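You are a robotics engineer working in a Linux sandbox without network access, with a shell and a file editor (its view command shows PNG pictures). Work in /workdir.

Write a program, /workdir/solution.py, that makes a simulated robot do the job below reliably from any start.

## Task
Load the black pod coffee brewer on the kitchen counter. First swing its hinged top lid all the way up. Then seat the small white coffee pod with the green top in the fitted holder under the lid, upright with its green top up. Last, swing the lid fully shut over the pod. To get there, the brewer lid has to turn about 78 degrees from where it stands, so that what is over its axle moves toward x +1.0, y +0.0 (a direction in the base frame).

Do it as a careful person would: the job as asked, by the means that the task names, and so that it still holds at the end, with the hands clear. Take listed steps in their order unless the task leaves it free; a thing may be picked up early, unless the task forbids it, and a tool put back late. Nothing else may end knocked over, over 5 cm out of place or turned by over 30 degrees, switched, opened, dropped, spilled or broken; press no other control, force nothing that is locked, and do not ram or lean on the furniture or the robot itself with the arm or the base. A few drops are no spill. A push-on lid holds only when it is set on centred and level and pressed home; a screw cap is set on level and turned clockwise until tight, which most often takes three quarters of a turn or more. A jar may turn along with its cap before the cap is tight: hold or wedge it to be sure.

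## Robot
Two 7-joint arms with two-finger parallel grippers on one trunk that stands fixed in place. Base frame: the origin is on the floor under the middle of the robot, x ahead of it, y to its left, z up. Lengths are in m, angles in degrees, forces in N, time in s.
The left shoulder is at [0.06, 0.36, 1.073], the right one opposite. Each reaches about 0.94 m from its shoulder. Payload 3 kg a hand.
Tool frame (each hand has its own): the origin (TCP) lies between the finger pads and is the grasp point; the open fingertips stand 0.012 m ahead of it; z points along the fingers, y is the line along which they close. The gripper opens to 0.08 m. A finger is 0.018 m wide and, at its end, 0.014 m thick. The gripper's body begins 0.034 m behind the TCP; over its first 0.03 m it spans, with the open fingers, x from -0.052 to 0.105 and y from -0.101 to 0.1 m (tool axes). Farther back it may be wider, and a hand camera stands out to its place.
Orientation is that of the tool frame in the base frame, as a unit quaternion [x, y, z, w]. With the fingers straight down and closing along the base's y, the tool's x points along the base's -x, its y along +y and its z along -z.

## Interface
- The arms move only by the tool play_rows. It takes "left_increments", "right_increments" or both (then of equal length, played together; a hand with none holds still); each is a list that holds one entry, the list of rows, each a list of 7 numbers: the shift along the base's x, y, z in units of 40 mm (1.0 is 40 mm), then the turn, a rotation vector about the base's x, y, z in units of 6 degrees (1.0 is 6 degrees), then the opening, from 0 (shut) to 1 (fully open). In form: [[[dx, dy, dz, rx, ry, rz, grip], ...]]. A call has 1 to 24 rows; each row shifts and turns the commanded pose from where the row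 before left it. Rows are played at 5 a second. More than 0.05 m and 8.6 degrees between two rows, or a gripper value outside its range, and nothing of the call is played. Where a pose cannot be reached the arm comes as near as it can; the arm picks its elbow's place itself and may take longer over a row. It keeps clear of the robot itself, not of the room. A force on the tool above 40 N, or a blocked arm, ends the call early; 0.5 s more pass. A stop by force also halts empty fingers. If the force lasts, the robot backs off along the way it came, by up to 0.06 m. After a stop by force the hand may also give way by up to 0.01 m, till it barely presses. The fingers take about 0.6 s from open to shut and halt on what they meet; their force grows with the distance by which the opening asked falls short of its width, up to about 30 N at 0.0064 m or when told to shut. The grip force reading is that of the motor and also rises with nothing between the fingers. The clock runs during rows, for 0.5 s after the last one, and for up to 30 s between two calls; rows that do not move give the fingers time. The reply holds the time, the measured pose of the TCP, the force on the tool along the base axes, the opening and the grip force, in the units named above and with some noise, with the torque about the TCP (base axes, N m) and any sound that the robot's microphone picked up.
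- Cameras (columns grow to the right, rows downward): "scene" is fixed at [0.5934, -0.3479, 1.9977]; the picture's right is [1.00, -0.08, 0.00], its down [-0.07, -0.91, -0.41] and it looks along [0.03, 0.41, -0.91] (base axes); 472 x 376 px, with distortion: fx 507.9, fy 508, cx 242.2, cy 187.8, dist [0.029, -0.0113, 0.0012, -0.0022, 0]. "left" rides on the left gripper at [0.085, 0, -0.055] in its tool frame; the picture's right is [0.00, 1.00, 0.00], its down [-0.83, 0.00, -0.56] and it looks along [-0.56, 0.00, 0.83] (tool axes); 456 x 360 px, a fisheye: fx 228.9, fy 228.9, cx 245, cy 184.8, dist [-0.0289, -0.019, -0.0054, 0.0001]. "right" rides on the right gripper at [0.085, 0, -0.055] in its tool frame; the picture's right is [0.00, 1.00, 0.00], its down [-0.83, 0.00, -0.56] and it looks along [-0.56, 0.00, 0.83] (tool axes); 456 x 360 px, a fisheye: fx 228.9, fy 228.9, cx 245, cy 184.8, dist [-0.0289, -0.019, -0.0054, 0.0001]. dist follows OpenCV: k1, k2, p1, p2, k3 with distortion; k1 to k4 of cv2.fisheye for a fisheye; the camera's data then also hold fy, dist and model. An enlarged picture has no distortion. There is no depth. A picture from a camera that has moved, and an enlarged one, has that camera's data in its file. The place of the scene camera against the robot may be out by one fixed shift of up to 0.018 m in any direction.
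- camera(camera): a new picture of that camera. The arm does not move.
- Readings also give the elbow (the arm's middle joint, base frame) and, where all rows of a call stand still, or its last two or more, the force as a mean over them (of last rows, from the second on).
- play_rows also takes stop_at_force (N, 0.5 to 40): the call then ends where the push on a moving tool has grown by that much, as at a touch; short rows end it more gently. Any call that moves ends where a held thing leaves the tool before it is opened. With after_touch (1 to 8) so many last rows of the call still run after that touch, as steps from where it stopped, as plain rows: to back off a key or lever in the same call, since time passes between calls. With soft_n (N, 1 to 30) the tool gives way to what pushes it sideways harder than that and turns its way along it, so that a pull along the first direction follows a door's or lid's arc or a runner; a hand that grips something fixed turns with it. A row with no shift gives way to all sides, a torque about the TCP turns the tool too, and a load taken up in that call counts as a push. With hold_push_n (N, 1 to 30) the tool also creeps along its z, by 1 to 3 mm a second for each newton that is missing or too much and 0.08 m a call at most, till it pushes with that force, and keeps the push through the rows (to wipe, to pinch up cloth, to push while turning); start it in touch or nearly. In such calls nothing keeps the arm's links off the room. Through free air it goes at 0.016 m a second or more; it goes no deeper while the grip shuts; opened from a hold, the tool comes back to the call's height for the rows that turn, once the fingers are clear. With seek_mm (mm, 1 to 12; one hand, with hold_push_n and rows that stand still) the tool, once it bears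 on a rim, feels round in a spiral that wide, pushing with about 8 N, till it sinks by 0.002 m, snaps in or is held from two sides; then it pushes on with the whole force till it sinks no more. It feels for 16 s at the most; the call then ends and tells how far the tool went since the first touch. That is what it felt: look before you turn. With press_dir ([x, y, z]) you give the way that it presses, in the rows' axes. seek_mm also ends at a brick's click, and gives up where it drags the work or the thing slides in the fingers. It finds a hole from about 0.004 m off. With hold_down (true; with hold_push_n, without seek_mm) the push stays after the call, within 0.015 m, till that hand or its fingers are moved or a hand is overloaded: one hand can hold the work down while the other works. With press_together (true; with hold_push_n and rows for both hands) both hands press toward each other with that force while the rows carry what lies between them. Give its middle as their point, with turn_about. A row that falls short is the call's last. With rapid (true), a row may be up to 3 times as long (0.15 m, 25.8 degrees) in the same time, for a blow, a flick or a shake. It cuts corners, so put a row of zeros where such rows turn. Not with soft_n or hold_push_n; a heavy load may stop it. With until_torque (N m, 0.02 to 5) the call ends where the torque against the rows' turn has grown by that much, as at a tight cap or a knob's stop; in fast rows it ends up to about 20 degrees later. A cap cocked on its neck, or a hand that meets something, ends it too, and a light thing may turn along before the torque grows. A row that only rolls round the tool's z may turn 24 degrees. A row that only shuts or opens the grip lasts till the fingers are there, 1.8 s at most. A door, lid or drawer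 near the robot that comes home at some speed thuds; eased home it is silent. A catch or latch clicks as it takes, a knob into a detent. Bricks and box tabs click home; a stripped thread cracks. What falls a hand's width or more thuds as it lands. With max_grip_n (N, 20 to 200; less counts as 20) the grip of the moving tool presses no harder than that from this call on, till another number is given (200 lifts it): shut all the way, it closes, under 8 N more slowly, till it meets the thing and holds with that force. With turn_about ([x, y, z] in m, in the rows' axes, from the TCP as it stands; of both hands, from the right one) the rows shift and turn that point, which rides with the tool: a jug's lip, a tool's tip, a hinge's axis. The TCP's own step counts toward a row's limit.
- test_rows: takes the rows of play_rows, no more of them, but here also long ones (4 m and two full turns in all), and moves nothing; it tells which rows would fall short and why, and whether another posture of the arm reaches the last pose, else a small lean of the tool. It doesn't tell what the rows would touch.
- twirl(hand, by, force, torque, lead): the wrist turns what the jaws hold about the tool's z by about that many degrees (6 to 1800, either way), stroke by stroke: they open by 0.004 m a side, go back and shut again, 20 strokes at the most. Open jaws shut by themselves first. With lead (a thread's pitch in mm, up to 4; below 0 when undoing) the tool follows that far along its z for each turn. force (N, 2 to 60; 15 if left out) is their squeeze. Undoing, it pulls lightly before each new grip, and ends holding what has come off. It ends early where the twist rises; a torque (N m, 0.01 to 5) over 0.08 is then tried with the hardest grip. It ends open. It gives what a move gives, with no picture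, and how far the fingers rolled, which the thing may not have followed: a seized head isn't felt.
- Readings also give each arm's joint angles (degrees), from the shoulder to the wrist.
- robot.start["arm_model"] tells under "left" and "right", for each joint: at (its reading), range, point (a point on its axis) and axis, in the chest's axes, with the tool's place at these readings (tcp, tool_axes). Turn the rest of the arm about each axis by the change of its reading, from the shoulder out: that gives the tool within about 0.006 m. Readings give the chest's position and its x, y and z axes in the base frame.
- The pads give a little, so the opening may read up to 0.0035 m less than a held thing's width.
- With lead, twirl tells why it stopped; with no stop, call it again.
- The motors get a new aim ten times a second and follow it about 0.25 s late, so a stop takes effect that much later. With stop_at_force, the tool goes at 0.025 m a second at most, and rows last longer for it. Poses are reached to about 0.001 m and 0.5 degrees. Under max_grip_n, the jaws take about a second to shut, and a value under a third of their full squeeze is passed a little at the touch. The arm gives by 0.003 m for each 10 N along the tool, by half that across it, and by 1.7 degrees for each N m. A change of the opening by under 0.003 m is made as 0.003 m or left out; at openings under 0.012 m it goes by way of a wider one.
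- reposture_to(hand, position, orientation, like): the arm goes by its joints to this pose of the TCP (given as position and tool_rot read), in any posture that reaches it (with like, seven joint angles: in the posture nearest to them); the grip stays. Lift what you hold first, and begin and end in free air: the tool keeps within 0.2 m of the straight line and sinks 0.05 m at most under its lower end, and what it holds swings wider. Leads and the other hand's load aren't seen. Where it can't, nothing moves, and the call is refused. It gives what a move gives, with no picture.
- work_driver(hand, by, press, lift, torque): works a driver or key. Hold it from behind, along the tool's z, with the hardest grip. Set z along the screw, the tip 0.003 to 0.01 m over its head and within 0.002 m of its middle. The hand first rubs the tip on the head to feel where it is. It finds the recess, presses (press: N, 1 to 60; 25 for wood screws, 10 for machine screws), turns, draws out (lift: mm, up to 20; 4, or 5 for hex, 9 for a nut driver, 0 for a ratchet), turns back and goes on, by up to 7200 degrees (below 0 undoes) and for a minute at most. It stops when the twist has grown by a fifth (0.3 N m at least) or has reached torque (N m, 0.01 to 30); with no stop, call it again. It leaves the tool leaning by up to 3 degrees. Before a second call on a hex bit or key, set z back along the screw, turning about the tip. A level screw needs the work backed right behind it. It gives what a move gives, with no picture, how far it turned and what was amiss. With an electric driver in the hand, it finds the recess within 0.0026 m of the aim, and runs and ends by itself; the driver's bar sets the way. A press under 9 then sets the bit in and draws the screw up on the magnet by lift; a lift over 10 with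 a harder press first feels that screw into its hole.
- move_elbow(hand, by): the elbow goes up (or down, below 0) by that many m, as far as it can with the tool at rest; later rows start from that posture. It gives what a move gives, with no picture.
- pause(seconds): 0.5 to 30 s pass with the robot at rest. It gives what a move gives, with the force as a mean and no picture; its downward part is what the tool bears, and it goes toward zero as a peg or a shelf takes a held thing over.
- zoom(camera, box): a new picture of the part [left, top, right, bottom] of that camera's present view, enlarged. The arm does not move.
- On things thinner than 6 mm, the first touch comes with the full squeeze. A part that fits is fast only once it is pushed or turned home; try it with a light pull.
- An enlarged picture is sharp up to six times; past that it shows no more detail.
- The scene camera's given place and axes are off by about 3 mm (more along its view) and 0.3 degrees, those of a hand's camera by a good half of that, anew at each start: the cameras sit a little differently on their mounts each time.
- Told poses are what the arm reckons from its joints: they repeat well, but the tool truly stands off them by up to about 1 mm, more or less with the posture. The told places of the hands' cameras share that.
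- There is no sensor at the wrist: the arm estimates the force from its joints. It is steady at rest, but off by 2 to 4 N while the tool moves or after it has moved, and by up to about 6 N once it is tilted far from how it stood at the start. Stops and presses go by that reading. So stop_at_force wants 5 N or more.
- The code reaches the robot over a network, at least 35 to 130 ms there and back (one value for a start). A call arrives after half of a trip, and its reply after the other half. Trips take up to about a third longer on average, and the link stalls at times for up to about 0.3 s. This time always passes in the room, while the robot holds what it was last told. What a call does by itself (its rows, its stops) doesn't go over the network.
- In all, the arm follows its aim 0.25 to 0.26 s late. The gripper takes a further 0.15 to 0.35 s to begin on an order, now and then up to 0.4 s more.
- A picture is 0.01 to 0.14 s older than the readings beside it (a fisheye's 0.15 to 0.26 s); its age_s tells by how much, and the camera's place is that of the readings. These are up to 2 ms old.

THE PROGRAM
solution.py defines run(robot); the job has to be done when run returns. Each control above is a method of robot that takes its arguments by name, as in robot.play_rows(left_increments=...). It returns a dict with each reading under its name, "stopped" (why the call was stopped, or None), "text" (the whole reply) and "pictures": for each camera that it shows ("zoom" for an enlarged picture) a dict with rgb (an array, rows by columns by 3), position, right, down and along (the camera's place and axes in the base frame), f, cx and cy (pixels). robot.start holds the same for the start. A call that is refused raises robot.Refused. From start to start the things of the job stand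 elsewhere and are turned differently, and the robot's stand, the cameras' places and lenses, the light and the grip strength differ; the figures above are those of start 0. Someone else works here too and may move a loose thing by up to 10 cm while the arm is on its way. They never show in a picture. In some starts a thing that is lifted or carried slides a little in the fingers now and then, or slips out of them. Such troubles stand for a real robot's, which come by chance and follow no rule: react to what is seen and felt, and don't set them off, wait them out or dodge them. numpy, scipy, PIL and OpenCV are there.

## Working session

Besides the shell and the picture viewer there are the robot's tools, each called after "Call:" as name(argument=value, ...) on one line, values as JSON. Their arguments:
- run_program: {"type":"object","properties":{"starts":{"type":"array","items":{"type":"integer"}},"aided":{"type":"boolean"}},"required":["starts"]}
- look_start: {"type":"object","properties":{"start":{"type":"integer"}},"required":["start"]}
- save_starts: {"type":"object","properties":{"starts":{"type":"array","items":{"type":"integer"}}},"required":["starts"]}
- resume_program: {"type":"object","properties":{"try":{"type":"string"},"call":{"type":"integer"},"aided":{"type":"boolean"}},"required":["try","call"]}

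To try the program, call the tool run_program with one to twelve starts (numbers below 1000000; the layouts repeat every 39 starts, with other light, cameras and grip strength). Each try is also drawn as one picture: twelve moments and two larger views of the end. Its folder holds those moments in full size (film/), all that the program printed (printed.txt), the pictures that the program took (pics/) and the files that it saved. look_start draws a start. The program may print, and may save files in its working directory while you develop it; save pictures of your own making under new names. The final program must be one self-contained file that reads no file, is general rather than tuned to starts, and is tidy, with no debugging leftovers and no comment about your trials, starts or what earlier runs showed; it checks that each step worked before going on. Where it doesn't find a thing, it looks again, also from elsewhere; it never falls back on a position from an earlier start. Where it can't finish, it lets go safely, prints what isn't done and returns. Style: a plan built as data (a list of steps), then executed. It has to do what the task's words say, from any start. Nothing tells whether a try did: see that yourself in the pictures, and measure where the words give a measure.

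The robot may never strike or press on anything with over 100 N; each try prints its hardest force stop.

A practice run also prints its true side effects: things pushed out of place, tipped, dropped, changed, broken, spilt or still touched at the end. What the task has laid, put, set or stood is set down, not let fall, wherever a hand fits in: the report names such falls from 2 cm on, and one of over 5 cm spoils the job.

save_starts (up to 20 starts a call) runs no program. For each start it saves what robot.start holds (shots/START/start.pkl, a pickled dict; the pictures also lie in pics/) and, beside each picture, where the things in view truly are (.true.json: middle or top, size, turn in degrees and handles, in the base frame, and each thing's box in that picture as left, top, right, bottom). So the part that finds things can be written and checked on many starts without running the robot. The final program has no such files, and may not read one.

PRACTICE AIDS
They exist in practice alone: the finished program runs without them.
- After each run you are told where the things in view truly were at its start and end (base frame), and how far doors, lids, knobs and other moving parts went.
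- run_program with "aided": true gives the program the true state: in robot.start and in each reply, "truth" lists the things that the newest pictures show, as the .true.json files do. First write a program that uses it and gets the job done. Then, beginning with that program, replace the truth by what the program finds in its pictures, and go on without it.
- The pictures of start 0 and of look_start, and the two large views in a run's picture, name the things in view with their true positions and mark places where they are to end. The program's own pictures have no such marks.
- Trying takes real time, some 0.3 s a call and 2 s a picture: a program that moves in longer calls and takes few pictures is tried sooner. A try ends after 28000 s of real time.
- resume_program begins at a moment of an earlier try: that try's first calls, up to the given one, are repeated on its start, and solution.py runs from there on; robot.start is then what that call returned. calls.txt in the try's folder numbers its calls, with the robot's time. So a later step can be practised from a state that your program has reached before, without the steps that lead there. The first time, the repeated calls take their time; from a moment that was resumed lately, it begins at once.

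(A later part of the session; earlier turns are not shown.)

```bash
cd /workdir; cat > dev/log.sh <<'EOF'
#!/bin/sh
# condensed log
grep -v '\.pkl' "$1/log.txt" | grep -v 'test .* OK' | sed -E "s/ q \[[^]]*\]//; s/'max_grip_n': 20/g/; s/'stop_at_force'/F/; s/stopped in row ([0-9]+) \([a-z]+ hand\): /STOP\1 /; s/the force on the tool chan.{0,12}/force/; s/\[\] //; s/, / /g; s/right/r/; s/left/l/"
EOF
chmod +x dev/log.sh; dev/log.sh runs/013_start16 | cut -c1-200; echo; dev/log.sh runs/013_start9 | sed -n '18,200p' | sed -E 's/lid \([^)]*\) //' | cut -c1-260
```

```text
1 t 2.4 l 9 {} [0.3797 0.3008 1.3306] F [-0.6 0.2 0.1] op 0.0801  lid (-0.0 [0.845 -0.12 1.172]) pod ([0.685 0.104 0.932] 0 56.0)
2 t 4.3 r 7 {} [0.3798 -0.2 1.33] F [2.1 -0.1 0.6] op 0.0801  lid (-0.0 [0.845 -0.12 1.172]) pod ([0.685 0.104 0.932] 0 56.0)
3 t 5.3 r 2 {} [0.38 -0.2 1.3301] F [2.0 0.1 0.7] op 0.0801  lid (-0.0 [0.845 -0.12 1.172]) pod ([0.685 0.104 0.932] 0 56.0)
5 t 6.3 r 2 {} [0.3801 -0.1998 1.3302] F [2.5 1.6 0.4] op 0.0801  lid (-0.0 [0.845 -0.12 1.172]) pod ([0.685 0.104 0.932] 0 56.0)
9 t 9.6 r 10 {} [0.6574 -0.1191 1.2715] F [2.2 0.3 -0.4] op 0.0801  lid (-0.0 [0.845 -0.12 1.172]) pod ([0.685 0.104 0.932] 0 56.0)
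12 t 14.9 r 19 {} [0.65 -0.1189 1.1836] F [3.8 1.7 -0.7] op 0.024  lid (-0.0 [0.845 -0.12 1.172]) pod ([0.685 0.104 0.932] 0 56.0)
# face_handle: 0.0 lid (-0.0 [0.845 -0.12 1.172]) pod ([0.685 0.104 0.932] 0 56.0) lamp [ 0.7308 -0.12    1.1215] head -0.8
15 t 17.9 r 4 {F: 10} [0.7028 -0.1202 1.1744] F [3.6 1.4 -1.6] op 0.024  lid (-0.0 [0.845 -0.12 1.172]) pod ([0.685 0.104 0.932] 0 56.0)
16 t 19.9 r 8 {F: 6} [0.7028 -0.1198 1.1667] F [5.0 1.8 1.3] op 0.0245 STOP7 force-0.0 [0.845 -0.12 1.172]) pod ([0.685 0.104 0.932] 0 56.0)
17 t 20.9 r 2 {} [0.7026 -0.1192 1.1738] F [4.7 2.7 -2.2] op 0.024  lid (-0.0 [0.845 -0.12 1.172]) pod ([0.685 0.104 0.932] 0 56.0)
18 t 22.4 r 3 {g} [0.7026 -0.1191 1.1742] F [4.1 2.2 -2.0] op 0.0095  lid (-0.0 [0.845 -0.12 1.172]) pod ([0.685 0.104 0.932] 0 56.0)
19 t 23.6 r 3 {g} [0.7026 -0.1192 1.1742] F [4.4 2.0 -2.1] op 0.0136  lid (-0.0 [0.845 -0.12 1.172]) pod ([0.685 0.104 0.932] 0 56.0)
20 t 28.2 r 20 {} [0.7983 -0.1211 1.3071] F [3.2 1.8 -1.7] op 0.0136  lid (70.9 [0.845 -0.12 1.172]) pod ([0.685 0.104 0.932] 0 56.0)
21 t 31.3 r 16 {F: 6} [0.8215 -0.1205 1.3117] F [1.5 2.1 -2.4] op 0.0139 STOP13 force0.0 [0.845 -0.12 1.172]) pod ([0.685 0.104 0.932] 0 56.0)
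22 t 32.2 r 2 {} [0.8194 -0.1212 1.3131] F [3.1 1.3 -1.5] op 0.0138  lid (80.0 [0.845 -0.12 1.172]) pod ([0.685 0.104 0.932] 0 56.0)
23 t 34.0 r 6 {} [0.773 -0.1209 1.341] F [4.6 1.5 -1.9] op 0.0136  lid (80.0 [0.845 -0.12 1.172]) pod ([0.685 0.104 0.932] 0 56.0)
# face_handle: 80.0 lid (80.0 [0.845 -0.12 1.172]) pod ([0.685 0.104 0.932] 0 56.0) lamp [ 0.7308 -0.12    1.1205] head -0.8
26 t 38.4 r 17 {} [0.3794 -0.1989 1.3303] F [3.4 -0.6 -0.3] op 0.0236  lid (80.0 [0.845 -0.12 1.172]) pod ([0.685 0.104 0.932] 0 56.0)
# examine: l 0.94 pitch 0 h 56 at [0.686 0.102 0.933] err [ 1.1 -1.6  0.5] tilt 0 yaw 56.0
# plan_transfer: 1.1 r SEAT pick t35 h56 tw-56 place t35 h-1 tw1 pitch0
33 t 45.8 r 17 {} [0.6848 0.1001 1.0174] F [2.7 1.9 -1.1] op 0.0796  lid (80.0 [0.845 -0.12 1.172]) pod ([0.685 0.104 0.932] 0 56.0)
# examine: r 0.86 pitch 0 h 56 at [0.686 0.106 0.933] err [1.  2.1 0.5] tilt 0 yaw 56.0
35 t 47.2 r 2 {} [0.6846 0.1033 1.0184] F [2.4 1.4 -0.2] op 0.0796  lid (80.0 [0.845 -0.12 1.172]) pod ([0.685 0.104 0.932] 0 56.0)
36 t 50.2 r 7 {F: 8} [0.6842 0.1036 0.9569] F [2.1 1.6 0.5] op 0.0796  lid (80.0 [0.845 -0.12 1.172]) pod ([0.685 0.104 0.932] 0 56.0)
37 t 52.1 r 3 {g} [0.6845 0.1035 0.9575] F [2.0 1.3 -0.1] op 0.0296  lid (80.0 [0.845 -0.12 1.172]) pod ([0.684 0.104 0.932] 0 56.0)
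38 t 53.3 r 3 {g} [0.6845 0.1035 0.9575] F [1.8 1.1 -0.1] op 0.0296  lid (80.0 [0.845 -0.12 1.172]) pod ([0.684 0.104 0.932] 0 56.0)
39 t 55.1 r 6 {} [0.6842 0.1035 1.0172] F [2.1 1.7 -1.9] op 0.0296  lid (80.0 [0.845 -0.12 1.172]) pod ([0.684 0.105 0.992] 0 56.0)
41 t 58.6 r 14 {} [0.764 -0.121 1.2257] F [2.9 0.8 -1.8] op 0.0292  lid (80.0 [0.845 -0.12 1.172]) pod ([0.764 -0.121 1.196] 1 -1.0)
42 t 59.8 r 3 {g} [0.7641 -0.1209 1.2259] F [2.3 1.4 -1.4] op 0.0292  lid (80.0 [0.845 -0.12 1.172]) pod ([0.764 -0.121 1.196] 1 -1.0)
# follow_brewer: [ 0.8494 -0.1205  0.9105]
# held_pod: pitch -4 h -2 at [ 0.771 -0.12   1.194] err [ 7.2  1.2 -2.4] tilt 1 yaw -1.0
45 t 61.2 r 3 {} [0.78 -0.1204 1.2258] F [2.2 -0.1 -1.6] op 0.0292  lid (80.0 [0.845 -0.12 1.172]) pod ([0.782 -0.12 1.196] 3 -1.0)
46 t 65.7 r 21 {F: 6} [0.7804 -0.121 1.1762] F [3.5 -0.4 1.0] op 0.0292 STOP20 force9.9 [0.845 -0.12 1.172]) pod ([0.783 -0.121 1.147] 3 -1.0)
47 t 66.9 r 3 {g} [0.7804 -0.121 1.1762] F [3.4 -0.3 0.8] op 0.0292  lid (79.9 [0.845 -0.12 1.172]) pod ([0.783 -0.121 1.147] 3 -1.0)
48 t 67.8 r 2 {} [0.7803 -0.121 1.1773] F [3.1 0.0 -0.3] op 0.0292  lid (79.9 [0.845 -0.12 1.172]) pod ([0.783 -0.121 1.148] 3 -1.0)
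49 t 69.0 r 3 {g} [0.7804 -0.121 1.1773] F [2.9 0.3 -0.6] op 0.0323  lid (79.9 [0.845 -0.12 1.172]) pod ([0.796 -0.125 1.132] 0 -2.0)
50 t 70.4 r 3 {g} [0.7804 -0.121 1.1773] F [2.7 0.2 -0.7] op 0.0513  lid (79.9 [0.845 -0.12 1.172]) pod ([0.796 -0.125 1.132] 0 -2.0)
51 t 71.9 r 5 {} [0.7605 -0.1202 1.2269] F [3.6 0.6 -2.4] op 0.0513  lid (79.9 [0.845 -0.12 1.172]) pod ([0.796 -0.125 1.132] 0 -2.0)
# put_in_holder: lid (79.9 [0.845 -0.12 1.172]) pod ([0.796 -0.125 1.132] 0 -2.0)
53 t 73.2 r 3 {} [0.7392 -0.1188 1.2812] F [3.8 1.7 -0.8] op 0.0513  lid (79.9 [0.845 -0.12 1.172]) pod ([0.796 -0.125 1.132] 0 -2.0)
# follow_brewer: [ 0.8495 -0.1205  0.9105]
57 t 77.5 r 17 {} [0.7747 -0.12 1.3414] F [2.4 2.2 -2.2] op 0.0243  lid (79.9 [0.845 -0.12 1.172]) pod ([0.796 -0.125 1.132] 0 -2.0)
# face_handle: 80.0 lid (79.9 [0.845 -0.12 1.172]) pod ([0.796 -0.125 1.132] 0 -2.0) lamp [ 0.7335 -0.1188  1.1205] head -0.8
59 t 80.5 r 4 {F: 10} [0.8219 -0.1201 1.3134] F [-0.8 0.4 1.9] op 0.0241  lid (80.0 [0.845 -0.12 1.172]) pod ([0.796 -0.125 1.132] 0 -2.0)
60 t 82.1 r 3 {g} [0.8223 -0.1192 1.3106] F [-1.8 1.6 -1.4] op 0.0095  lid (80.0 [0.847 -0.119 1.172]) pod ([0.798 -0.125 1.132] 0 -2.0)
61 t 83.7 r 3 {g} [0.8228 -0.1201 1.3124] F [2.3 1.9 -1.4] op 0.0138  lid (80.0 [0.847 -0.119 1.172]) pod ([0.798 -0.125 1.132] 0 -2.0)
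62 t 88.4 r 20 {} [0.7079 -0.1183 1.1964] F [4.5 1.8 0.6] op 0.0136  lid (9.9 [0.847 -0.119 1.172]) pod ([0.798 -0.125 1.132] 0 -2.0)
63 t 92.7 r 16 {F: 15} [0.7052 -0.1185 1.1715] F [5.2 1.8 2.8] op 0.0146 STOP16 forceclick'] lid (-0.0 [0.847 -0.119 1.172]) pod ([0.798 -0.125 1.132] 0 -2.0)
64 t 93.7 r 2 {} [0.7055 -0.1187 1.1731] F [3.7 1.6 -1.8] op 0.0136  lid (-0.0 [0.847 -0.119 1.172]) pod ([0.798 -0.125 1.132] 0 -2.0)
65 t 95.2 r 3 {g} [0.7055 -0.1187 1.173] F [3.5 1.4 -1.9] op 0.0236  lid (-0.0 [0.847 -0.119 1.172]) pod ([0.798 -0.125 1.132] 0 -2.0)
66 t 96.6 r 4 {} [0.6518 -0.1178 1.1841] F [4.4 1.9 -1.9] op 0.0236  lid (-0.0 [0.847 -0.119 1.172]) pod ([0.798 -0.125 1.132] 0 -2.0)
# face_handle: 0.0 lid (-0.0 [0.847 -0.119 1.172]) pod ([0.798 -0.125 1.132] 0 -2.0) lamp [ 0.7335 -0.1188  1.1205] head -0.8
69 t 101.6 r 20 {} [0.3792 -0.1994 1.3302] F [1.9 1.6 -0.1] op 0.0236  lid (-0.0 [0.847 -0.119 1.172]) pod ([0.798 -0.125 1.132] 0 -2.0)

26 t 42.2 r 17 {} [0.3789 -0.2 1.3308] F [0.2 0.7 -0.7] op 0.0237  pod ([0.834 0.279 0.932] 0 70.0)
# examine: l 0.94 pitch 0 h 69 at [0.835 0.281 0.932] err [1.1 2.3 0.5] tilt 0 yaw 70.0
# plan_transfer: 4.0 l spot pick t20 h57 tw-57 place t20 h-45 tw45 pitch0
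33 t 50.3 l 17 {} [0.8324 0.2793 1.0173] F [0.4 0.2 3.0] op 0.08  pod ([0.834 0.279 0.932] 0 70.0)
# examine: l 0.89 pitch 0 h 70 at [0.832 0.279 0.932] err [-2.1 -0.2  0.5] tilt 0 yaw 70.0
35 t 51.6 l 2 {} [0.8307 0.2766 1.0179] F [-1.5 1.2 2.6] op 0.08  pod ([0.834 0.279 0.932] 0 70.0)
36 t 54.6 l 7 {F: 8} [0.8302 0.2763 0.9578] F [-0.3 0.1 3.4] op 0.08  pod ([0.834 0.279 0.932] 0 70.0)
37 t 58.8 l 3 {g} [0.8302 0.2764 0.9579] F [-0.4 0.0 3.5] op 0.0294  pod ([0.834 0.283 0.932] 0 58.0)
38 t 60.1 l 3 {g} [0.8302 0.2764 0.9579] F [-0.5 0.1 3.4] op 0.0294  pod ([0.834 0.283 0.932] 0 58.0)
39 t 61.7 l 5 {} [0.8299 0.2758 1.0178] F [1.6 0.7 0.7] op 0.0294  pod ([0.834 0.282 0.992] 0 58.0)
41 t 63.0 l 18 {} [0.8168 0.2496 1.017] F [0.6 2.0 3.8] op 0.0246 STOP3 the held thing left the tool;  pod ([0.799 0.224 0.926] 90 -100.0)
42 t 64.3 l 3 {g} [0.8169 0.2495 1.0173] F [-1.0 2.2 3.2] op 0.0  pod ([0.799 0.223 0.925] 90 153.0)
43 t 66.1 l 3 {g} [0.8169 0.2495 1.0173] F [-0.8 2.2 3.1] op 0.0239  pod ([0.799 0.223 0.925] 90 153.0)
44 t 68.7 l 6 {F: 15} [0.8069 0.239 1.0655] F [-1.1 3.1 -0.2] op 0.0239  pod ([0.799 0.223 0.925] 90 153.0)
46 t 73.0 l 16 {} [0.3797 0.3009 1.3287] F [-0.4 1.3 2.5] op 0.0239  pod ([0.799 0.223 0.925] 90 153.0)
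48 t 76.7 r 13 {} [0.785 -0.1213 1.2801] F [-1.2 0.6 0.0] op 0.0237  pod ([0.799 0.223 0.925] 90 153.0)
# follow_brewer: [ 0.8977 -0.1213  0.9105]
52 t 80.5 r 13 {} [0.3793 -0.2 1.3308] F [-0.5 0.9 -0.8] op 0.0237  pod ([0.799 0.223 0.925] 90 153.0)
# examine: l 0.93 pitch 90 h -25 at [0.799 0.226 0.925] err [0.1 2.7 0.5] tilt 90 yaw 153.0
# plan_transfer: 3.2 l spot pick t5 h-25 tw25 place t5 h30 tw-30 pitch90
59 t 89.6 l 17 {} [0.7957 0.2268 0.9925] F [0.7 1.2 1.9] op 0.08  pod ([0.799 0.223 0.925] 90 153.0)
# examine: l 0.88 pitch 90 h 335 at [0.799 0.225 0.925] err [-0.2  1.8  0.5] tilt 90 yaw 153.0
61 t 91.0 l 2 {} [0.7963 0.2267 0.9942] F [-0.2 0.4 2.2] op 0.08  pod ([0.799 0.223 0.925] 90 153.0)
62 t 94.1 l 7 {F: 8} [0.7961 0.2261 0.9334] F [-1.2 0.5 2.5] op 0.08  pod ([0.799 0.223 0.925] 90 153.0)
63 t 98.1 l 3 {g} [0.7962 0.2264 0.9332] F [-1.1 0.4 2.5] op 0.0299  pod ([0.8 0.225 0.925] 90 -90.0)
64 t 99.3 l 3 {g} [0.7962 0.2264 0.9332] F [-1.2 0.4 2.4] op 0.0299  pod ([0.8 0.225 0.925] 90 -94.0)
65 t 100.7 l 6 {} [0.7961 0.226 0.9825] F [0.0 0.9 -0.6] op 0.026 STOP5 the held thing left the tool;  pod ([0.799 0.224 0.925] 90 63.0)
66 t 101.9 l 3 {g} [0.796 0.2261 0.9823] F [0.0 1.0 -0.2] op 0.0  pod ([0.799 0.224 0.925] 90 63.0)
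67 t 103.7 l 3 {g} [0.7961 0.2261 0.9823] F [-0.2 0.9 -0.2] op 0.0239  pod ([0.799 0.224 0.925] 90 63.0)
68 t 106.3 l 6 {F: 15} [0.7918 0.2289 1.0325] F [1.5 1.5 1.8] op 0.0239  pod ([0.799 0.224 0.925] 90 63.0)
70 t 110.5 l 16 {} [0.379 0.2991 1.3294] F [0.5 -0.1 1.0] op 0.0239  pod ([0.799 0.224 0.925] 90 63.0)
72 t 114.2 r 13 {} [0.788 -0.12 1.2798] F [-1.3 1.1 -0.2] op 0.0237  pod ([0.799 0.224 0.925] 90 63.0)
# follow_brewer: [ 0.8975 -0.1215  0.9105]
76 t 118.2 r 13 {} [0.3795 -0.1997 1.3302] F [0.1 0.8 -0.3] op 0.0237  pod ([0.799 0.224 0.925] 90 63.0)
# examine: l 0.92 pitch 90 h -25 at [0.799 0.226 0.925] err [-0.1  2.3  0.5] tilt 90 yaw 63.0
# plan_transfer: 3.2 l spot pick t5 h-25 tw25 place t5 h30 tw-30 pitch90
83 t 127.2 l 17 {} [0.7966 0.2267 0.993] F [-0.3 0.4 0.6] op 0.08  pod ([0.799 0.224 0.925] 90 63.0)
# examine: l 0.88 pitch 90 h -25 at [0.798 0.225 0.925] err [-1.2  1.5  0.5] tilt 90 yaw 63.0
85 t 128.7 l 2 {} [0.7952 0.2261 0.993] F [0.3 0.2 -0.2] op 0.08  pod ([0.799 0.224 0.925] 90 63.0)
86 t 131.7 l 6 {F: 8} [0.7957 0.2277 0.9339] F [-1.3 2.3 1.2] op 0.08  pod ([0.799 0.224 0.925] 90 63.0)
87 t 135.7 l 3 {g} [0.7953 0.2275 0.9346] F [-1.1 2.6 1.6] op 0.0299  pod ([0.8 0.226 0.925] 90 -116.0)
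88 t 136.9 l 3 {g} [0.7953 0.2274 0.9345] F [-1.2 2.5 1.5] op 0.0299  pod ([0.8 0.226 0.925] 90 -113.0)
89 t 138.6 l 5 {} [0.7955 0.2269 0.9928] F [-0.6 0.2 -0.5] op 0.0299  pod ([0.8 0.225 0.984] 89 -62.0)
91 t 141.2 l 9 {} [0.7483 0.1184 0.9942] F [1.0 1.0 2.5] op 0.0299  pod ([0.752 0.121 0.985] 90 -28.0)
92 t 142.4 l 3 {g} [0.7484 0.1185 0.994] F [1.1 1.1 2.7] op 0.0299  pod ([0.752 0.121 0.985] 90 -34.0)
93 t 143.8 l 4 {} [0.7478 0.1188 0.9531] F [-0.7 -1.9 3.1] op 0.0299  pod ([0.752 0.121 0.944] 90 -34.0)
94 t 147.0 l 14 {F: 6} [0.7481 0.1185 0.9343] F [-0.9 1.5 3.4] op 0.0299 STOP12 force79.5 [0.895 -0.12 1.172]) pod ([0.752 0.121 0.925] 90 -35.0)
95 t 148.0 l 2 {} [0.7482 0.1194 0.9355] F [-0.4 0.2 2.0] op 0.0299  pod ([0.752 0.122 0.926] 90 -8.0)
96 t 149.8 l 3 {g} [0.7478 0.1186 0.9353] F [-0.1 1.0 2.0] op 0.0329  pod ([0.753 0.122 0.925] 90 -49.0)
97 t 151.5 l 3 {g} [0.7478 0.1186 0.9352] F [-0.2 1.0 2.0] op 0.052  pod ([0.753 0.122 0.925] 90 -49.0)
98 t 153.1 l 5 {} [0.7479 0.1194 0.9934] F [-0.5 1.4 3.0] op 0.052  pod ([0.753 0.122 0.925] 90 -49.0)
100 t 157.5 l 17 {} [0.3795 0.3002 1.3293] F [-1.3 0.5 2.4] op 0.052  pod ([0.753 0.122 0.925] 90 -49.0)
# examine: l 0.54 pitch 180 h 0 at [0.74  0.135 0.932] err [-13.1  13.1   7.5] tilt 90 yaw -49.0
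# examine: l 0.65 pitch 90 h 303 at [0.864 0.691 0.925] err [1.114e+02 5.692e+02 5.000e-01] tilt 90 yaw -49.0
# examine: l 0.78 pitch 90 h -65 at [1.083 0.723 0.925] err [3.302e+02 6.010e+02 5.000e-01] tilt 90 yaw -49.0
107 t 162.6 r 13 {} [0.7883 -0.1209 1.2809] F [-1.3 0.5 0.4] op 0.0237  pod ([0.753 0.122 0.925] 90 -49.0)
# follow_brewer: [ 0.8972 -0.1225  0.9105]
111 t 166.4 r 13 {} [0.3794 -0.2 1.3307] F [-0.1 -0.2 -1.1] op 0.0237  pod ([0.753 0.122 0.925] 90 -49.0)
# examine: l 0.91 pitch 90 h 30 at [0.752 0.123 0.925] err [-1.3  1.3  0.5] tilt 90 yaw -49.0
# plan_transfer: 0.7 r SEAT pick t50 h30 tw-210 place t40 h-1 tw1 pitch0
118 t 177.1 r 24 {} [0.6508 0.0409 1.0715] F [-1.2 0.6 0.5] op 0.08  pod ([0.753 0.122 0.925] 90 -49.0)
119 t 179.3 r 8 {} [0.7299 0.1096 0.9952] F [-0.6 0.4 0.3] op 0.08  pod ([0.753 0.122 0.925] 90 -49.0)
# examine: r 0.97 pitch 90 h 30 at [0.752 0.121 0.925] err [-0.8 -0.7  0.5] tilt 90 yaw -49.0
121 t 180.7 r 2 {} [0.731 0.1087 0.9963] F [-0.4 0.4 0.3] op 0.08  pod ([0.753 0.122 0.925] 90 -49.0)
122 t 183.8 r 7 {F: 8} [0.73 0.109 0.9353] F [-0.7 1.1 0.2] op 0.08  pod ([0.753 0.122 0.925] 90 -49.0)
123 t 187.8 r 3 {g} [0.73 0.1088 0.9353] F [-0.6 1.0 0.3] op 0.0294  pod ([0.753 0.122 0.925] 90 120.0)
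124 t 189.0 r 3 {g} [0.73 0.1088 0.9353] F [-0.7 1.0 0.3] op 0.0294  pod ([0.753 0.122 0.925] 90 120.0)
125 t 190.8 r 6 {} [0.7301 0.1094 0.9949] F [-1.6 0.5 -0.2] op 0.0294  pod ([0.753 0.123 0.985] 90 128.0)
127 t 196.5 r 24 {} [0.8074 -0.0578 1.226] F [0.1 0.8 -0.1] op 0.0294  pod ([0.82 -0.062 1.201] 22 -147.0)
128 t 198.6 r 7 {} [0.8073 -0.1217 1.2263] F [-0.4 0.3 -0.5] op 0.0294  pod ([0.817 -0.122 1.2] 0 180.0)
129 t 199.8 r 3 {g} [0.8073 -0.1215 1.2264] F [-0.4 0.1 -0.6] op 0.0294  pod ([0.817 -0.122 1.2] 0 180.0)
# follow_brewer: [ 0.8979 -0.1218  0.9105]
# held_pod: pitch -8 h -0 at [ 0.822 -0.122  1.199] err [ 5.5  0.3 -0.8] tilt 0 yaw 180.0
132 t 201.4 r 3 {} [0.821 -0.1211 1.2207] F [-0.7 -0.5 0.0] op 0.0294  pod ([0.833 -0.121 1.195] 3 180.0)
133 t 205.8 r 21 {F: 6} [0.8207 -0.1209 1.1751] F [-1.3 0.5 0.5] op 0.0294 STOP19 force9.5 [0.895 -0.12 1.172]) pod ([0.833 -0.121 1.15] 4 180.0)
134 t 207.0 r 3 {g} [0.8207 -0.1212 1.1751] F [-1.5 0.4 0.3] op 0.0294  pod ([0.833 -0.121 1.15] 4 180.0)
135 t 208.0 r 2 {} [0.8207 -0.1211 1.1761] F [-1.4 0.5 0.0] op 0.0294  pod ([0.833 -0.121 1.151] 4 180.0)
136 t 209.2 r 3 {g} [0.8208 -0.1211 1.1761] F [-1.4 0.7 -0.2] op 0.0324  pod ([0.838 -0.115 1.132] 0 179.0)
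137 t 210.7 r 3 {g} [0.8208 -0.1211 1.1762] F [-1.5 0.7 -0.1] op 0.0515  pod ([0.838 -0.115 1.132] 0 179.0)
138 t 212.3 r 5 {} [0.8014 -0.1209 1.2255] F [-0.7 0.8 1.0] op 0.0515  pod ([0.838 -0.115 1.132] 0 179.0)
# put_in_holder: pod ([0.838 -0.115 1.132] 0 179.0)
140 t 213.7 r 3 {} [0.7875 -0.12 1.281] F [-1.3 0.8 -0.2] op 0.0515  pod ([0.838 -0.115 1.132] 0 179.0)
# follow_brewer: [ 0.8975 -0.1215  0.9105]
144 t 218.2 r 17 {} [0.824 -0.1207 1.3407] F [-1.6 1.3 -0.5] op 0.0246  pod ([0.838 -0.115 1.132] 0 179.0)
# face_handle: 80.0 pod ([0.838 -0.115 1.132] 0 179.0) lamp [ 0.7815 -0.1201  1.1205] head -0.7
146 t 221.3 r 4 {F: 10} [0.8697 -0.1212 1.3128] F [-0.7 1.6 0.2] op 0.0246  pod ([0.838 -0.115 1.132] 0 179.0)
147 t 223.5 r 3 {g} [0.87 -0.1212 1.31] F [-3.5 1.1 0.2] op 0.0097  pod ([0.839 -0.115 1.132] 0 179.0)
148 t 225.2 r 3 {g} [0.8699 -0.121 1.3122] F [-1.8 1.8 -0.9] op 0.0136  pod ([0.839 -0.115 1.132] 0 179.0)
149 t 229.8 r 20 {} [0.7552 -0.1205 1.1965] F [-1.3 2.0 1.0] op 0.0136  pod ([0.839 -0.115 1.132] 0 179.0)
150 t 234.1 r 16 {F: 15} [0.7537 -0.1192 1.1718] F [-2.3 2.4 2.8] op 0.0138 STOP16 forceclick'] pod ([0.839 -0.115 1.132] 0 179.0)
151 t 235.1 r 2 {} [0.7528 -0.12 1.1733] F [-3.0 1.9 1.1] op 0.0136  pod ([0.839 -0.115 1.132] 0 179.0)
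152 t 236.5 r 3 {g} [0.7528 -0.1199 1.1733] F [-3.1 1.9 0.9] op 0.0237  pod ([0.839 -0.115 1.132] 0 179.0)
153 t 238.0 r 4 {} [0.6992 -0.119 1.1837] F [-1.8 1.9 0.5] op 0.0237  pod ([0.839 -0.115 1.132] 0 179.0)
# face_handle: 0.0 pod ([0.839 -0.115 1.132] 0 179.0) lamp [ 0.7815 -0.1201  1.1205] head -0.7
156 t 243.1 r 20 {} [0.38 -0.201 1.3299] F [-1.1 1.0 0.0] op 0.0237  pod ([0.839 -0.115 1.132] 0 179.0)
```

```bash
cd /workdir && ls && ls runs | tail -20 && wc -l src/* dev/* && cat build.sh && cat src/00_core.py
```

```text
build.sh
dev
pics
runs
shots
solution.py
src
start0
tab.py
009_start4
009_start6
009_start7
009_start8
010_start16
010_start23
010_start33
011_start0
011_start11
012_start0
012_start15
012_start18
012_start19
012_start2
012_start20
012_start22
012_start9
013_start0
013_start16
013_start9
  244 src/00_core.py
  128 src/10_brewer.py
  125 src/20_pod.py
  111 src/30_room.py
  104 src/40_planner.py
  383 src/50_job.py
   41 dev/base.py
   38 dev/c1.py
   17 dev/e1.py
   27 dev/e2.py
   17 dev/e3.py
   69 dev/e4.py
   59 dev/e5.py
   25 dev/e6.py
   27 dev/geo.py
   46 dev/kin.py
   25 dev/lib.py
    3 dev/log.sh
   25 dev/main.py
   10 dev/mont.py
   34 dev/spy.py
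   32 dev/t_bar.py
   16 dev/t_hint.py
   15 dev/t_plan.py
   12 dev/t_room.py
   17 dev/t_warp.py
 1650 total
#!/bin/sh
# build.sh [dev files...] : solution.py from src/, with development files appended if given
cd /workdir; cat src/*.py "$@" > solution.py; python3 -c "import solution"; rm -rf __pycache__
"""Load a pod coffee brewer: swing the lid up, seat the pod in its holder, swing the lid shut.

Lengths are in m, angles in degrees. A tool pose is six numbers: the TCP's position, the lean of
the fingers from straight down toward x and toward y, and the twist about the fingers.
"""
import contextlib
import copy
import functools
import itertools
import math
from collections import namedtuple

import cv2
import numpy as np
from scipy import ndimage, optimize
from scipy.spatial.transform import Rotation

UP = np.array([0.0, 0.0, 1.0])
FINGERS_DOWN = Rotation.from_quat([0, 1, 0, 0])
FULL_OPENING = 0.08


class Trouble(Exception):
    """Something did not go as planned."""


# ---------------------------------------------------------------- poses

def turn(axis, angle):
    return Rotation.from_euler(axis, angle, degrees=True)


def unit(vectors):
    return vectors / np.linalg.norm(vectors, axis=-1, keepdims=True)


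def wrapped(angle, period=360):
    return (angle + period / 2) % period - period / 2


def level_direction(heading):
    return np.array([math.cos(math.radians(heading)), math.sin(math.radians(heading)), 0.0])


def heading_of(vector):
    return math.degrees(math.atan2(vector[1], vector[0]))


def make_pose(position, tilt, heading=0.0, roll=0.0):
    """Fingers tilted toward a heading; at roll 0 the camera rides on the hand's low side."""
    return np.array([*position, *(tilt * level_direction(heading)[:2]), roll - heading])


def shifted(pose, shift):
    return pose + np.array([*shift, 0, 0, 0])


def rotation_of(poses):
    nothing = np.zeros_like(poses[..., 5])
    lean = np.stack([poses[..., 4], -poses[..., 3], nothing], axis=-1)
    twist = np.stack([nothing, nothing, poses[..., 5]], axis=-1)
    return Rotation.from_rotvec(np.radians(lean)) * FINGERS_DOWN * Rotation.from_rotvec(np.radians(twist))


def backed(pose, distance):
    return shifted(pose, -distance * rotation_of(pose).apply(UP))


def pose_from(position, rotation, twist_near):
    fingers = rotation.apply(UP)
    tilt = math.degrees(math.acos(np.clip(-fingers[2], -1, 1)))
    pose = np.array([*position, *(tilt * level_direction(heading_of(fingers))[:2]), 0.0])
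    twist = math.degrees((rotation_of(pose).inv() * rotation).as_rotvec()[2])
    pose[5] = twist_near + wrapped(twist - twist_near)
    return pose


def subdivided(path, step, swing):
    """The path's poses with more between them, no farther apart than step and swing."""
    poses = [path[0]]
    for start, end in zip(path, path[1:]):
        change = end - start
        angle = np.linalg.norm(change[3:5]) + abs(change[5])
        count = math.ceil(max(np.linalg.norm(change[:3]) / step, angle / swing, 1))
        poses.extend(np.linspace(start, end, count + 1)[1:])
    return np.array(poses)


# ---------------------------------------------------------------- cameras and hands

class View:
    """A picture together with the camera that took it."""

    def __init__(self, picture):
        self.rgb = np.asarray(picture["rgb"], np.float32)
        self.origin = np.array(picture["position"], float)
        self.axes = np.array([picture["right"], picture["down"], picture["along"]], float)
        self.focal = np.array([picture["f"], picture.get("fy", picture["f"])], float)
        self.centre = np.array([picture["cx"], picture["cy"]], float)
        self.dist = np.array(picture.get("dist", np.zeros(5)), float)
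        self.fisheye = picture.get("model") == "fisheye"

    def halved(self):
        half = copy.copy(self)
        half.rgb = cv2.resize(self.rgb, None, fx=0.5, fy=0.5, interpolation=cv2.INTER_AREA)
        half.focal, half.centre = self.focal / 2, (self.centre - 0.5) / 2
        return half

    def project(self, points):
        local = (points - self.origin) @ self.axes.T
        flat = local[..., :2] / np.maximum(local[..., 2:], 1e-4)
        radius = np.maximum(np.linalg.norm(flat, axis=-1, keepdims=True), 1e-9)
        if self.fisheye:
            angle = np.arctan(radius)
            flat = flat * angle / radius * np.polyval([*self.dist[::-1], 1], angle ** 2)
        elif self.dist.any():
            flat = flat * np.polyval([self.dist[1], self.dist[0], 1], np.minimum(radius, 1) ** 2)
        return flat * self.focal + self.centre

    def rays(self, pixels):
        flat = ((np.asarray(pixels, float) - self.centre) / self.focal).reshape(-1, 1, 2)
        undistort = cv2.fisheye.undistortPoints if self.fisheye else cv2.undistortPoints
        flat = undistort(flat, np.eye(3), self.dist).reshape(-1, 2)
        return unit(np.column_stack([flat, np.ones(len(flat))]) @ self.axes)

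    def on_level(self, pixels, height):
        """Where the pixels' rays meet the level plane at this height."""
        rays = self.rays(pixels)
        return self.origin + rays * ((height - self.origin[2]) / np.minimum(rays[:, 2:], -1e-3))

    def sample(self, image, points, outside=0.0):
        pixels = self.project(points)
        return ndimage.map_coordinates(image, [pixels[..., 1], pixels[..., 0]], order=1, cval=outside)

    def tint(self, channel, *others):
        """How far one colour channel stands above the others, as a share of itself."""
        rgb = cv2.GaussianBlur(self.rgb, (0, 0), 0.8)
        return (rgb[..., channel] - rgb[..., others].max(axis=-1)) / (rgb[..., channel] + 10)


class Camera:
    """A camera that is fixed in the room, or one that rides on a hand."""

    def __init__(self, robot, name, hand=None):
        self.robot, self.name, self.hand = robot, name, hand
        self.model = View(robot.start["pictures"][name])
        if hand:
            into_tool = rotation_of(hand.pose).inv()
            self.mount = into_tool.apply([self.model.origin - hand.pose[:3], *self.model.axes])

    def look(self):
        return View(self.robot.camera(camera=self.name)["pictures"][self.name])

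    def close_up(self, point, radius):
        """An enlarged picture of the ball with this radius about the point."""
        model = self.model
        if self.hand:
            mount = rotation_of(self.hand.pose).apply(self.mount)
            model.origin, model.axes = self.hand.pose[:3] + mount[0], mount[1:]
        size = np.array(model.rgb.shape[1::-1])
        half = model.focal[0] * math.atan2(radius, np.linalg.norm(point - model.origin))
        half = np.clip(half, 20, size.min() / 2 - 1)
        middle = np.clip(model.project(point), half, size - half - 1)
        box = [int(round(edge)) for edge in (*(middle - half), *(middle + half))]
        return View(self.robot.zoom(camera=self.name, box=box)["pictures"]["zoom"])


class Hand:
    """One arm with its gripper and its camera."""

    def __init__(self, robot, name):
        self.robot, self.name = robot, name
        self.side = 1 if name == "left" else -1
        self.shoulder = np.array([0.06, 0.36 * self.side, 1.073])
        self.lookout = make_pose([0.38, 0.05 + 0.25 * self.side, 1.33], 20)
        self.pose = np.zeros(6)
        self.read(robot.start)
        self.asked_opening = FULL_OPENING
        self.camera = Camera(robot, name, self)

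    def read(self, reply):
        rotation = Rotation.from_quat(reply[self.name + "_tool_rot"])
        self.pose = pose_from(reply[self.name + "_position"], rotation, self.pose[5])
        self.opening = reply[self.name + "_opening"]
        self.heard_click = "click" in reply.get("text", "")

    def is_at(self, pose):
        miss = self.pose - pose
        return np.linalg.norm(miss[:3]) < 0.008 and np.abs(miss[3:]).max() < 4

    def easy_twist(self, poses):
        """The twist at the middle of the wrist's range when the tool is at these poses."""
        outward = poses[..., :2] - self.shoulder[:2]
        return 68 * self.side - np.degrees(np.arctan2(outward[..., 1], outward[..., 0]))

    def unwound(self, poses):
        """The same poses, with the twists by which the wrist reaches them."""
        poses, easy = np.array(poses), self.easy_twist(np.asarray(poses))
        poses[..., 5] = easy + wrapped(poses[..., 5] - easy)
        return poses

    def rows(self, path, step, swing):
        poses = subdivided([self.pose, *path], step, swing)
        rotations = rotation_of(poses)
        turns = np.degrees((rotations[1:] * rotations[:-1].inv()).as_rotvec())
        grips = np.full(len(turns), self.asked_opening / FULL_OPENING)
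        return np.column_stack([np.diff(poses[:, :3], axis=0) / 0.04, turns / 6, grips]).tolist()

    def play(self, rows, **options):
        """Plays the rows; returns why they were stopped, if they were."""
        for first in range(0, len(rows), 24):
            reply = self.robot.play_rows(**{self.name + "_increments": [rows[first:first + 24]]}, **options)
            self.read(reply)
            if reply["stopped"]:
                return reply["stopped"]
        return None

    def move(self, *path, step=0.035):
        """Goes through the poses, and makes sure that it has arrived."""
        stopped = self.play(self.rows([*path, path[-1]], step, 8))
        if stopped or not self.is_at(path[-1]):
            raise Trouble(f"the {self.name} hand did not arrive ({stopped or 'out of reach'})")

    def feel(self, *path, force, step=0.004):
        """Goes slowly through the poses till something resists; returns whether it did."""
        return bool(self.play(self.rows(path, step, 3), stop_at_force=force))

    def set_opening(self, opening):
        """Drives the fingers with a gentle force; returns the opening at which they come to rest."""
        self.asked_opening = float(np.clip(opening, 0, FULL_OPENING))
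        row = [0.0] * 6 + [self.asked_opening / FULL_OPENING]
        self.play([row] * 3, max_grip_n=20)
        return self.opening

    def can_follow(self, path):
        rows = self.rows(path, 0.3, 45)
        if len(rows) > 24:
            return False
        try:
            return "every row is in reach" in self.robot.test_rows(**{self.name + "_increments": [rows]})
        except self.robot.Refused:
            return False
```

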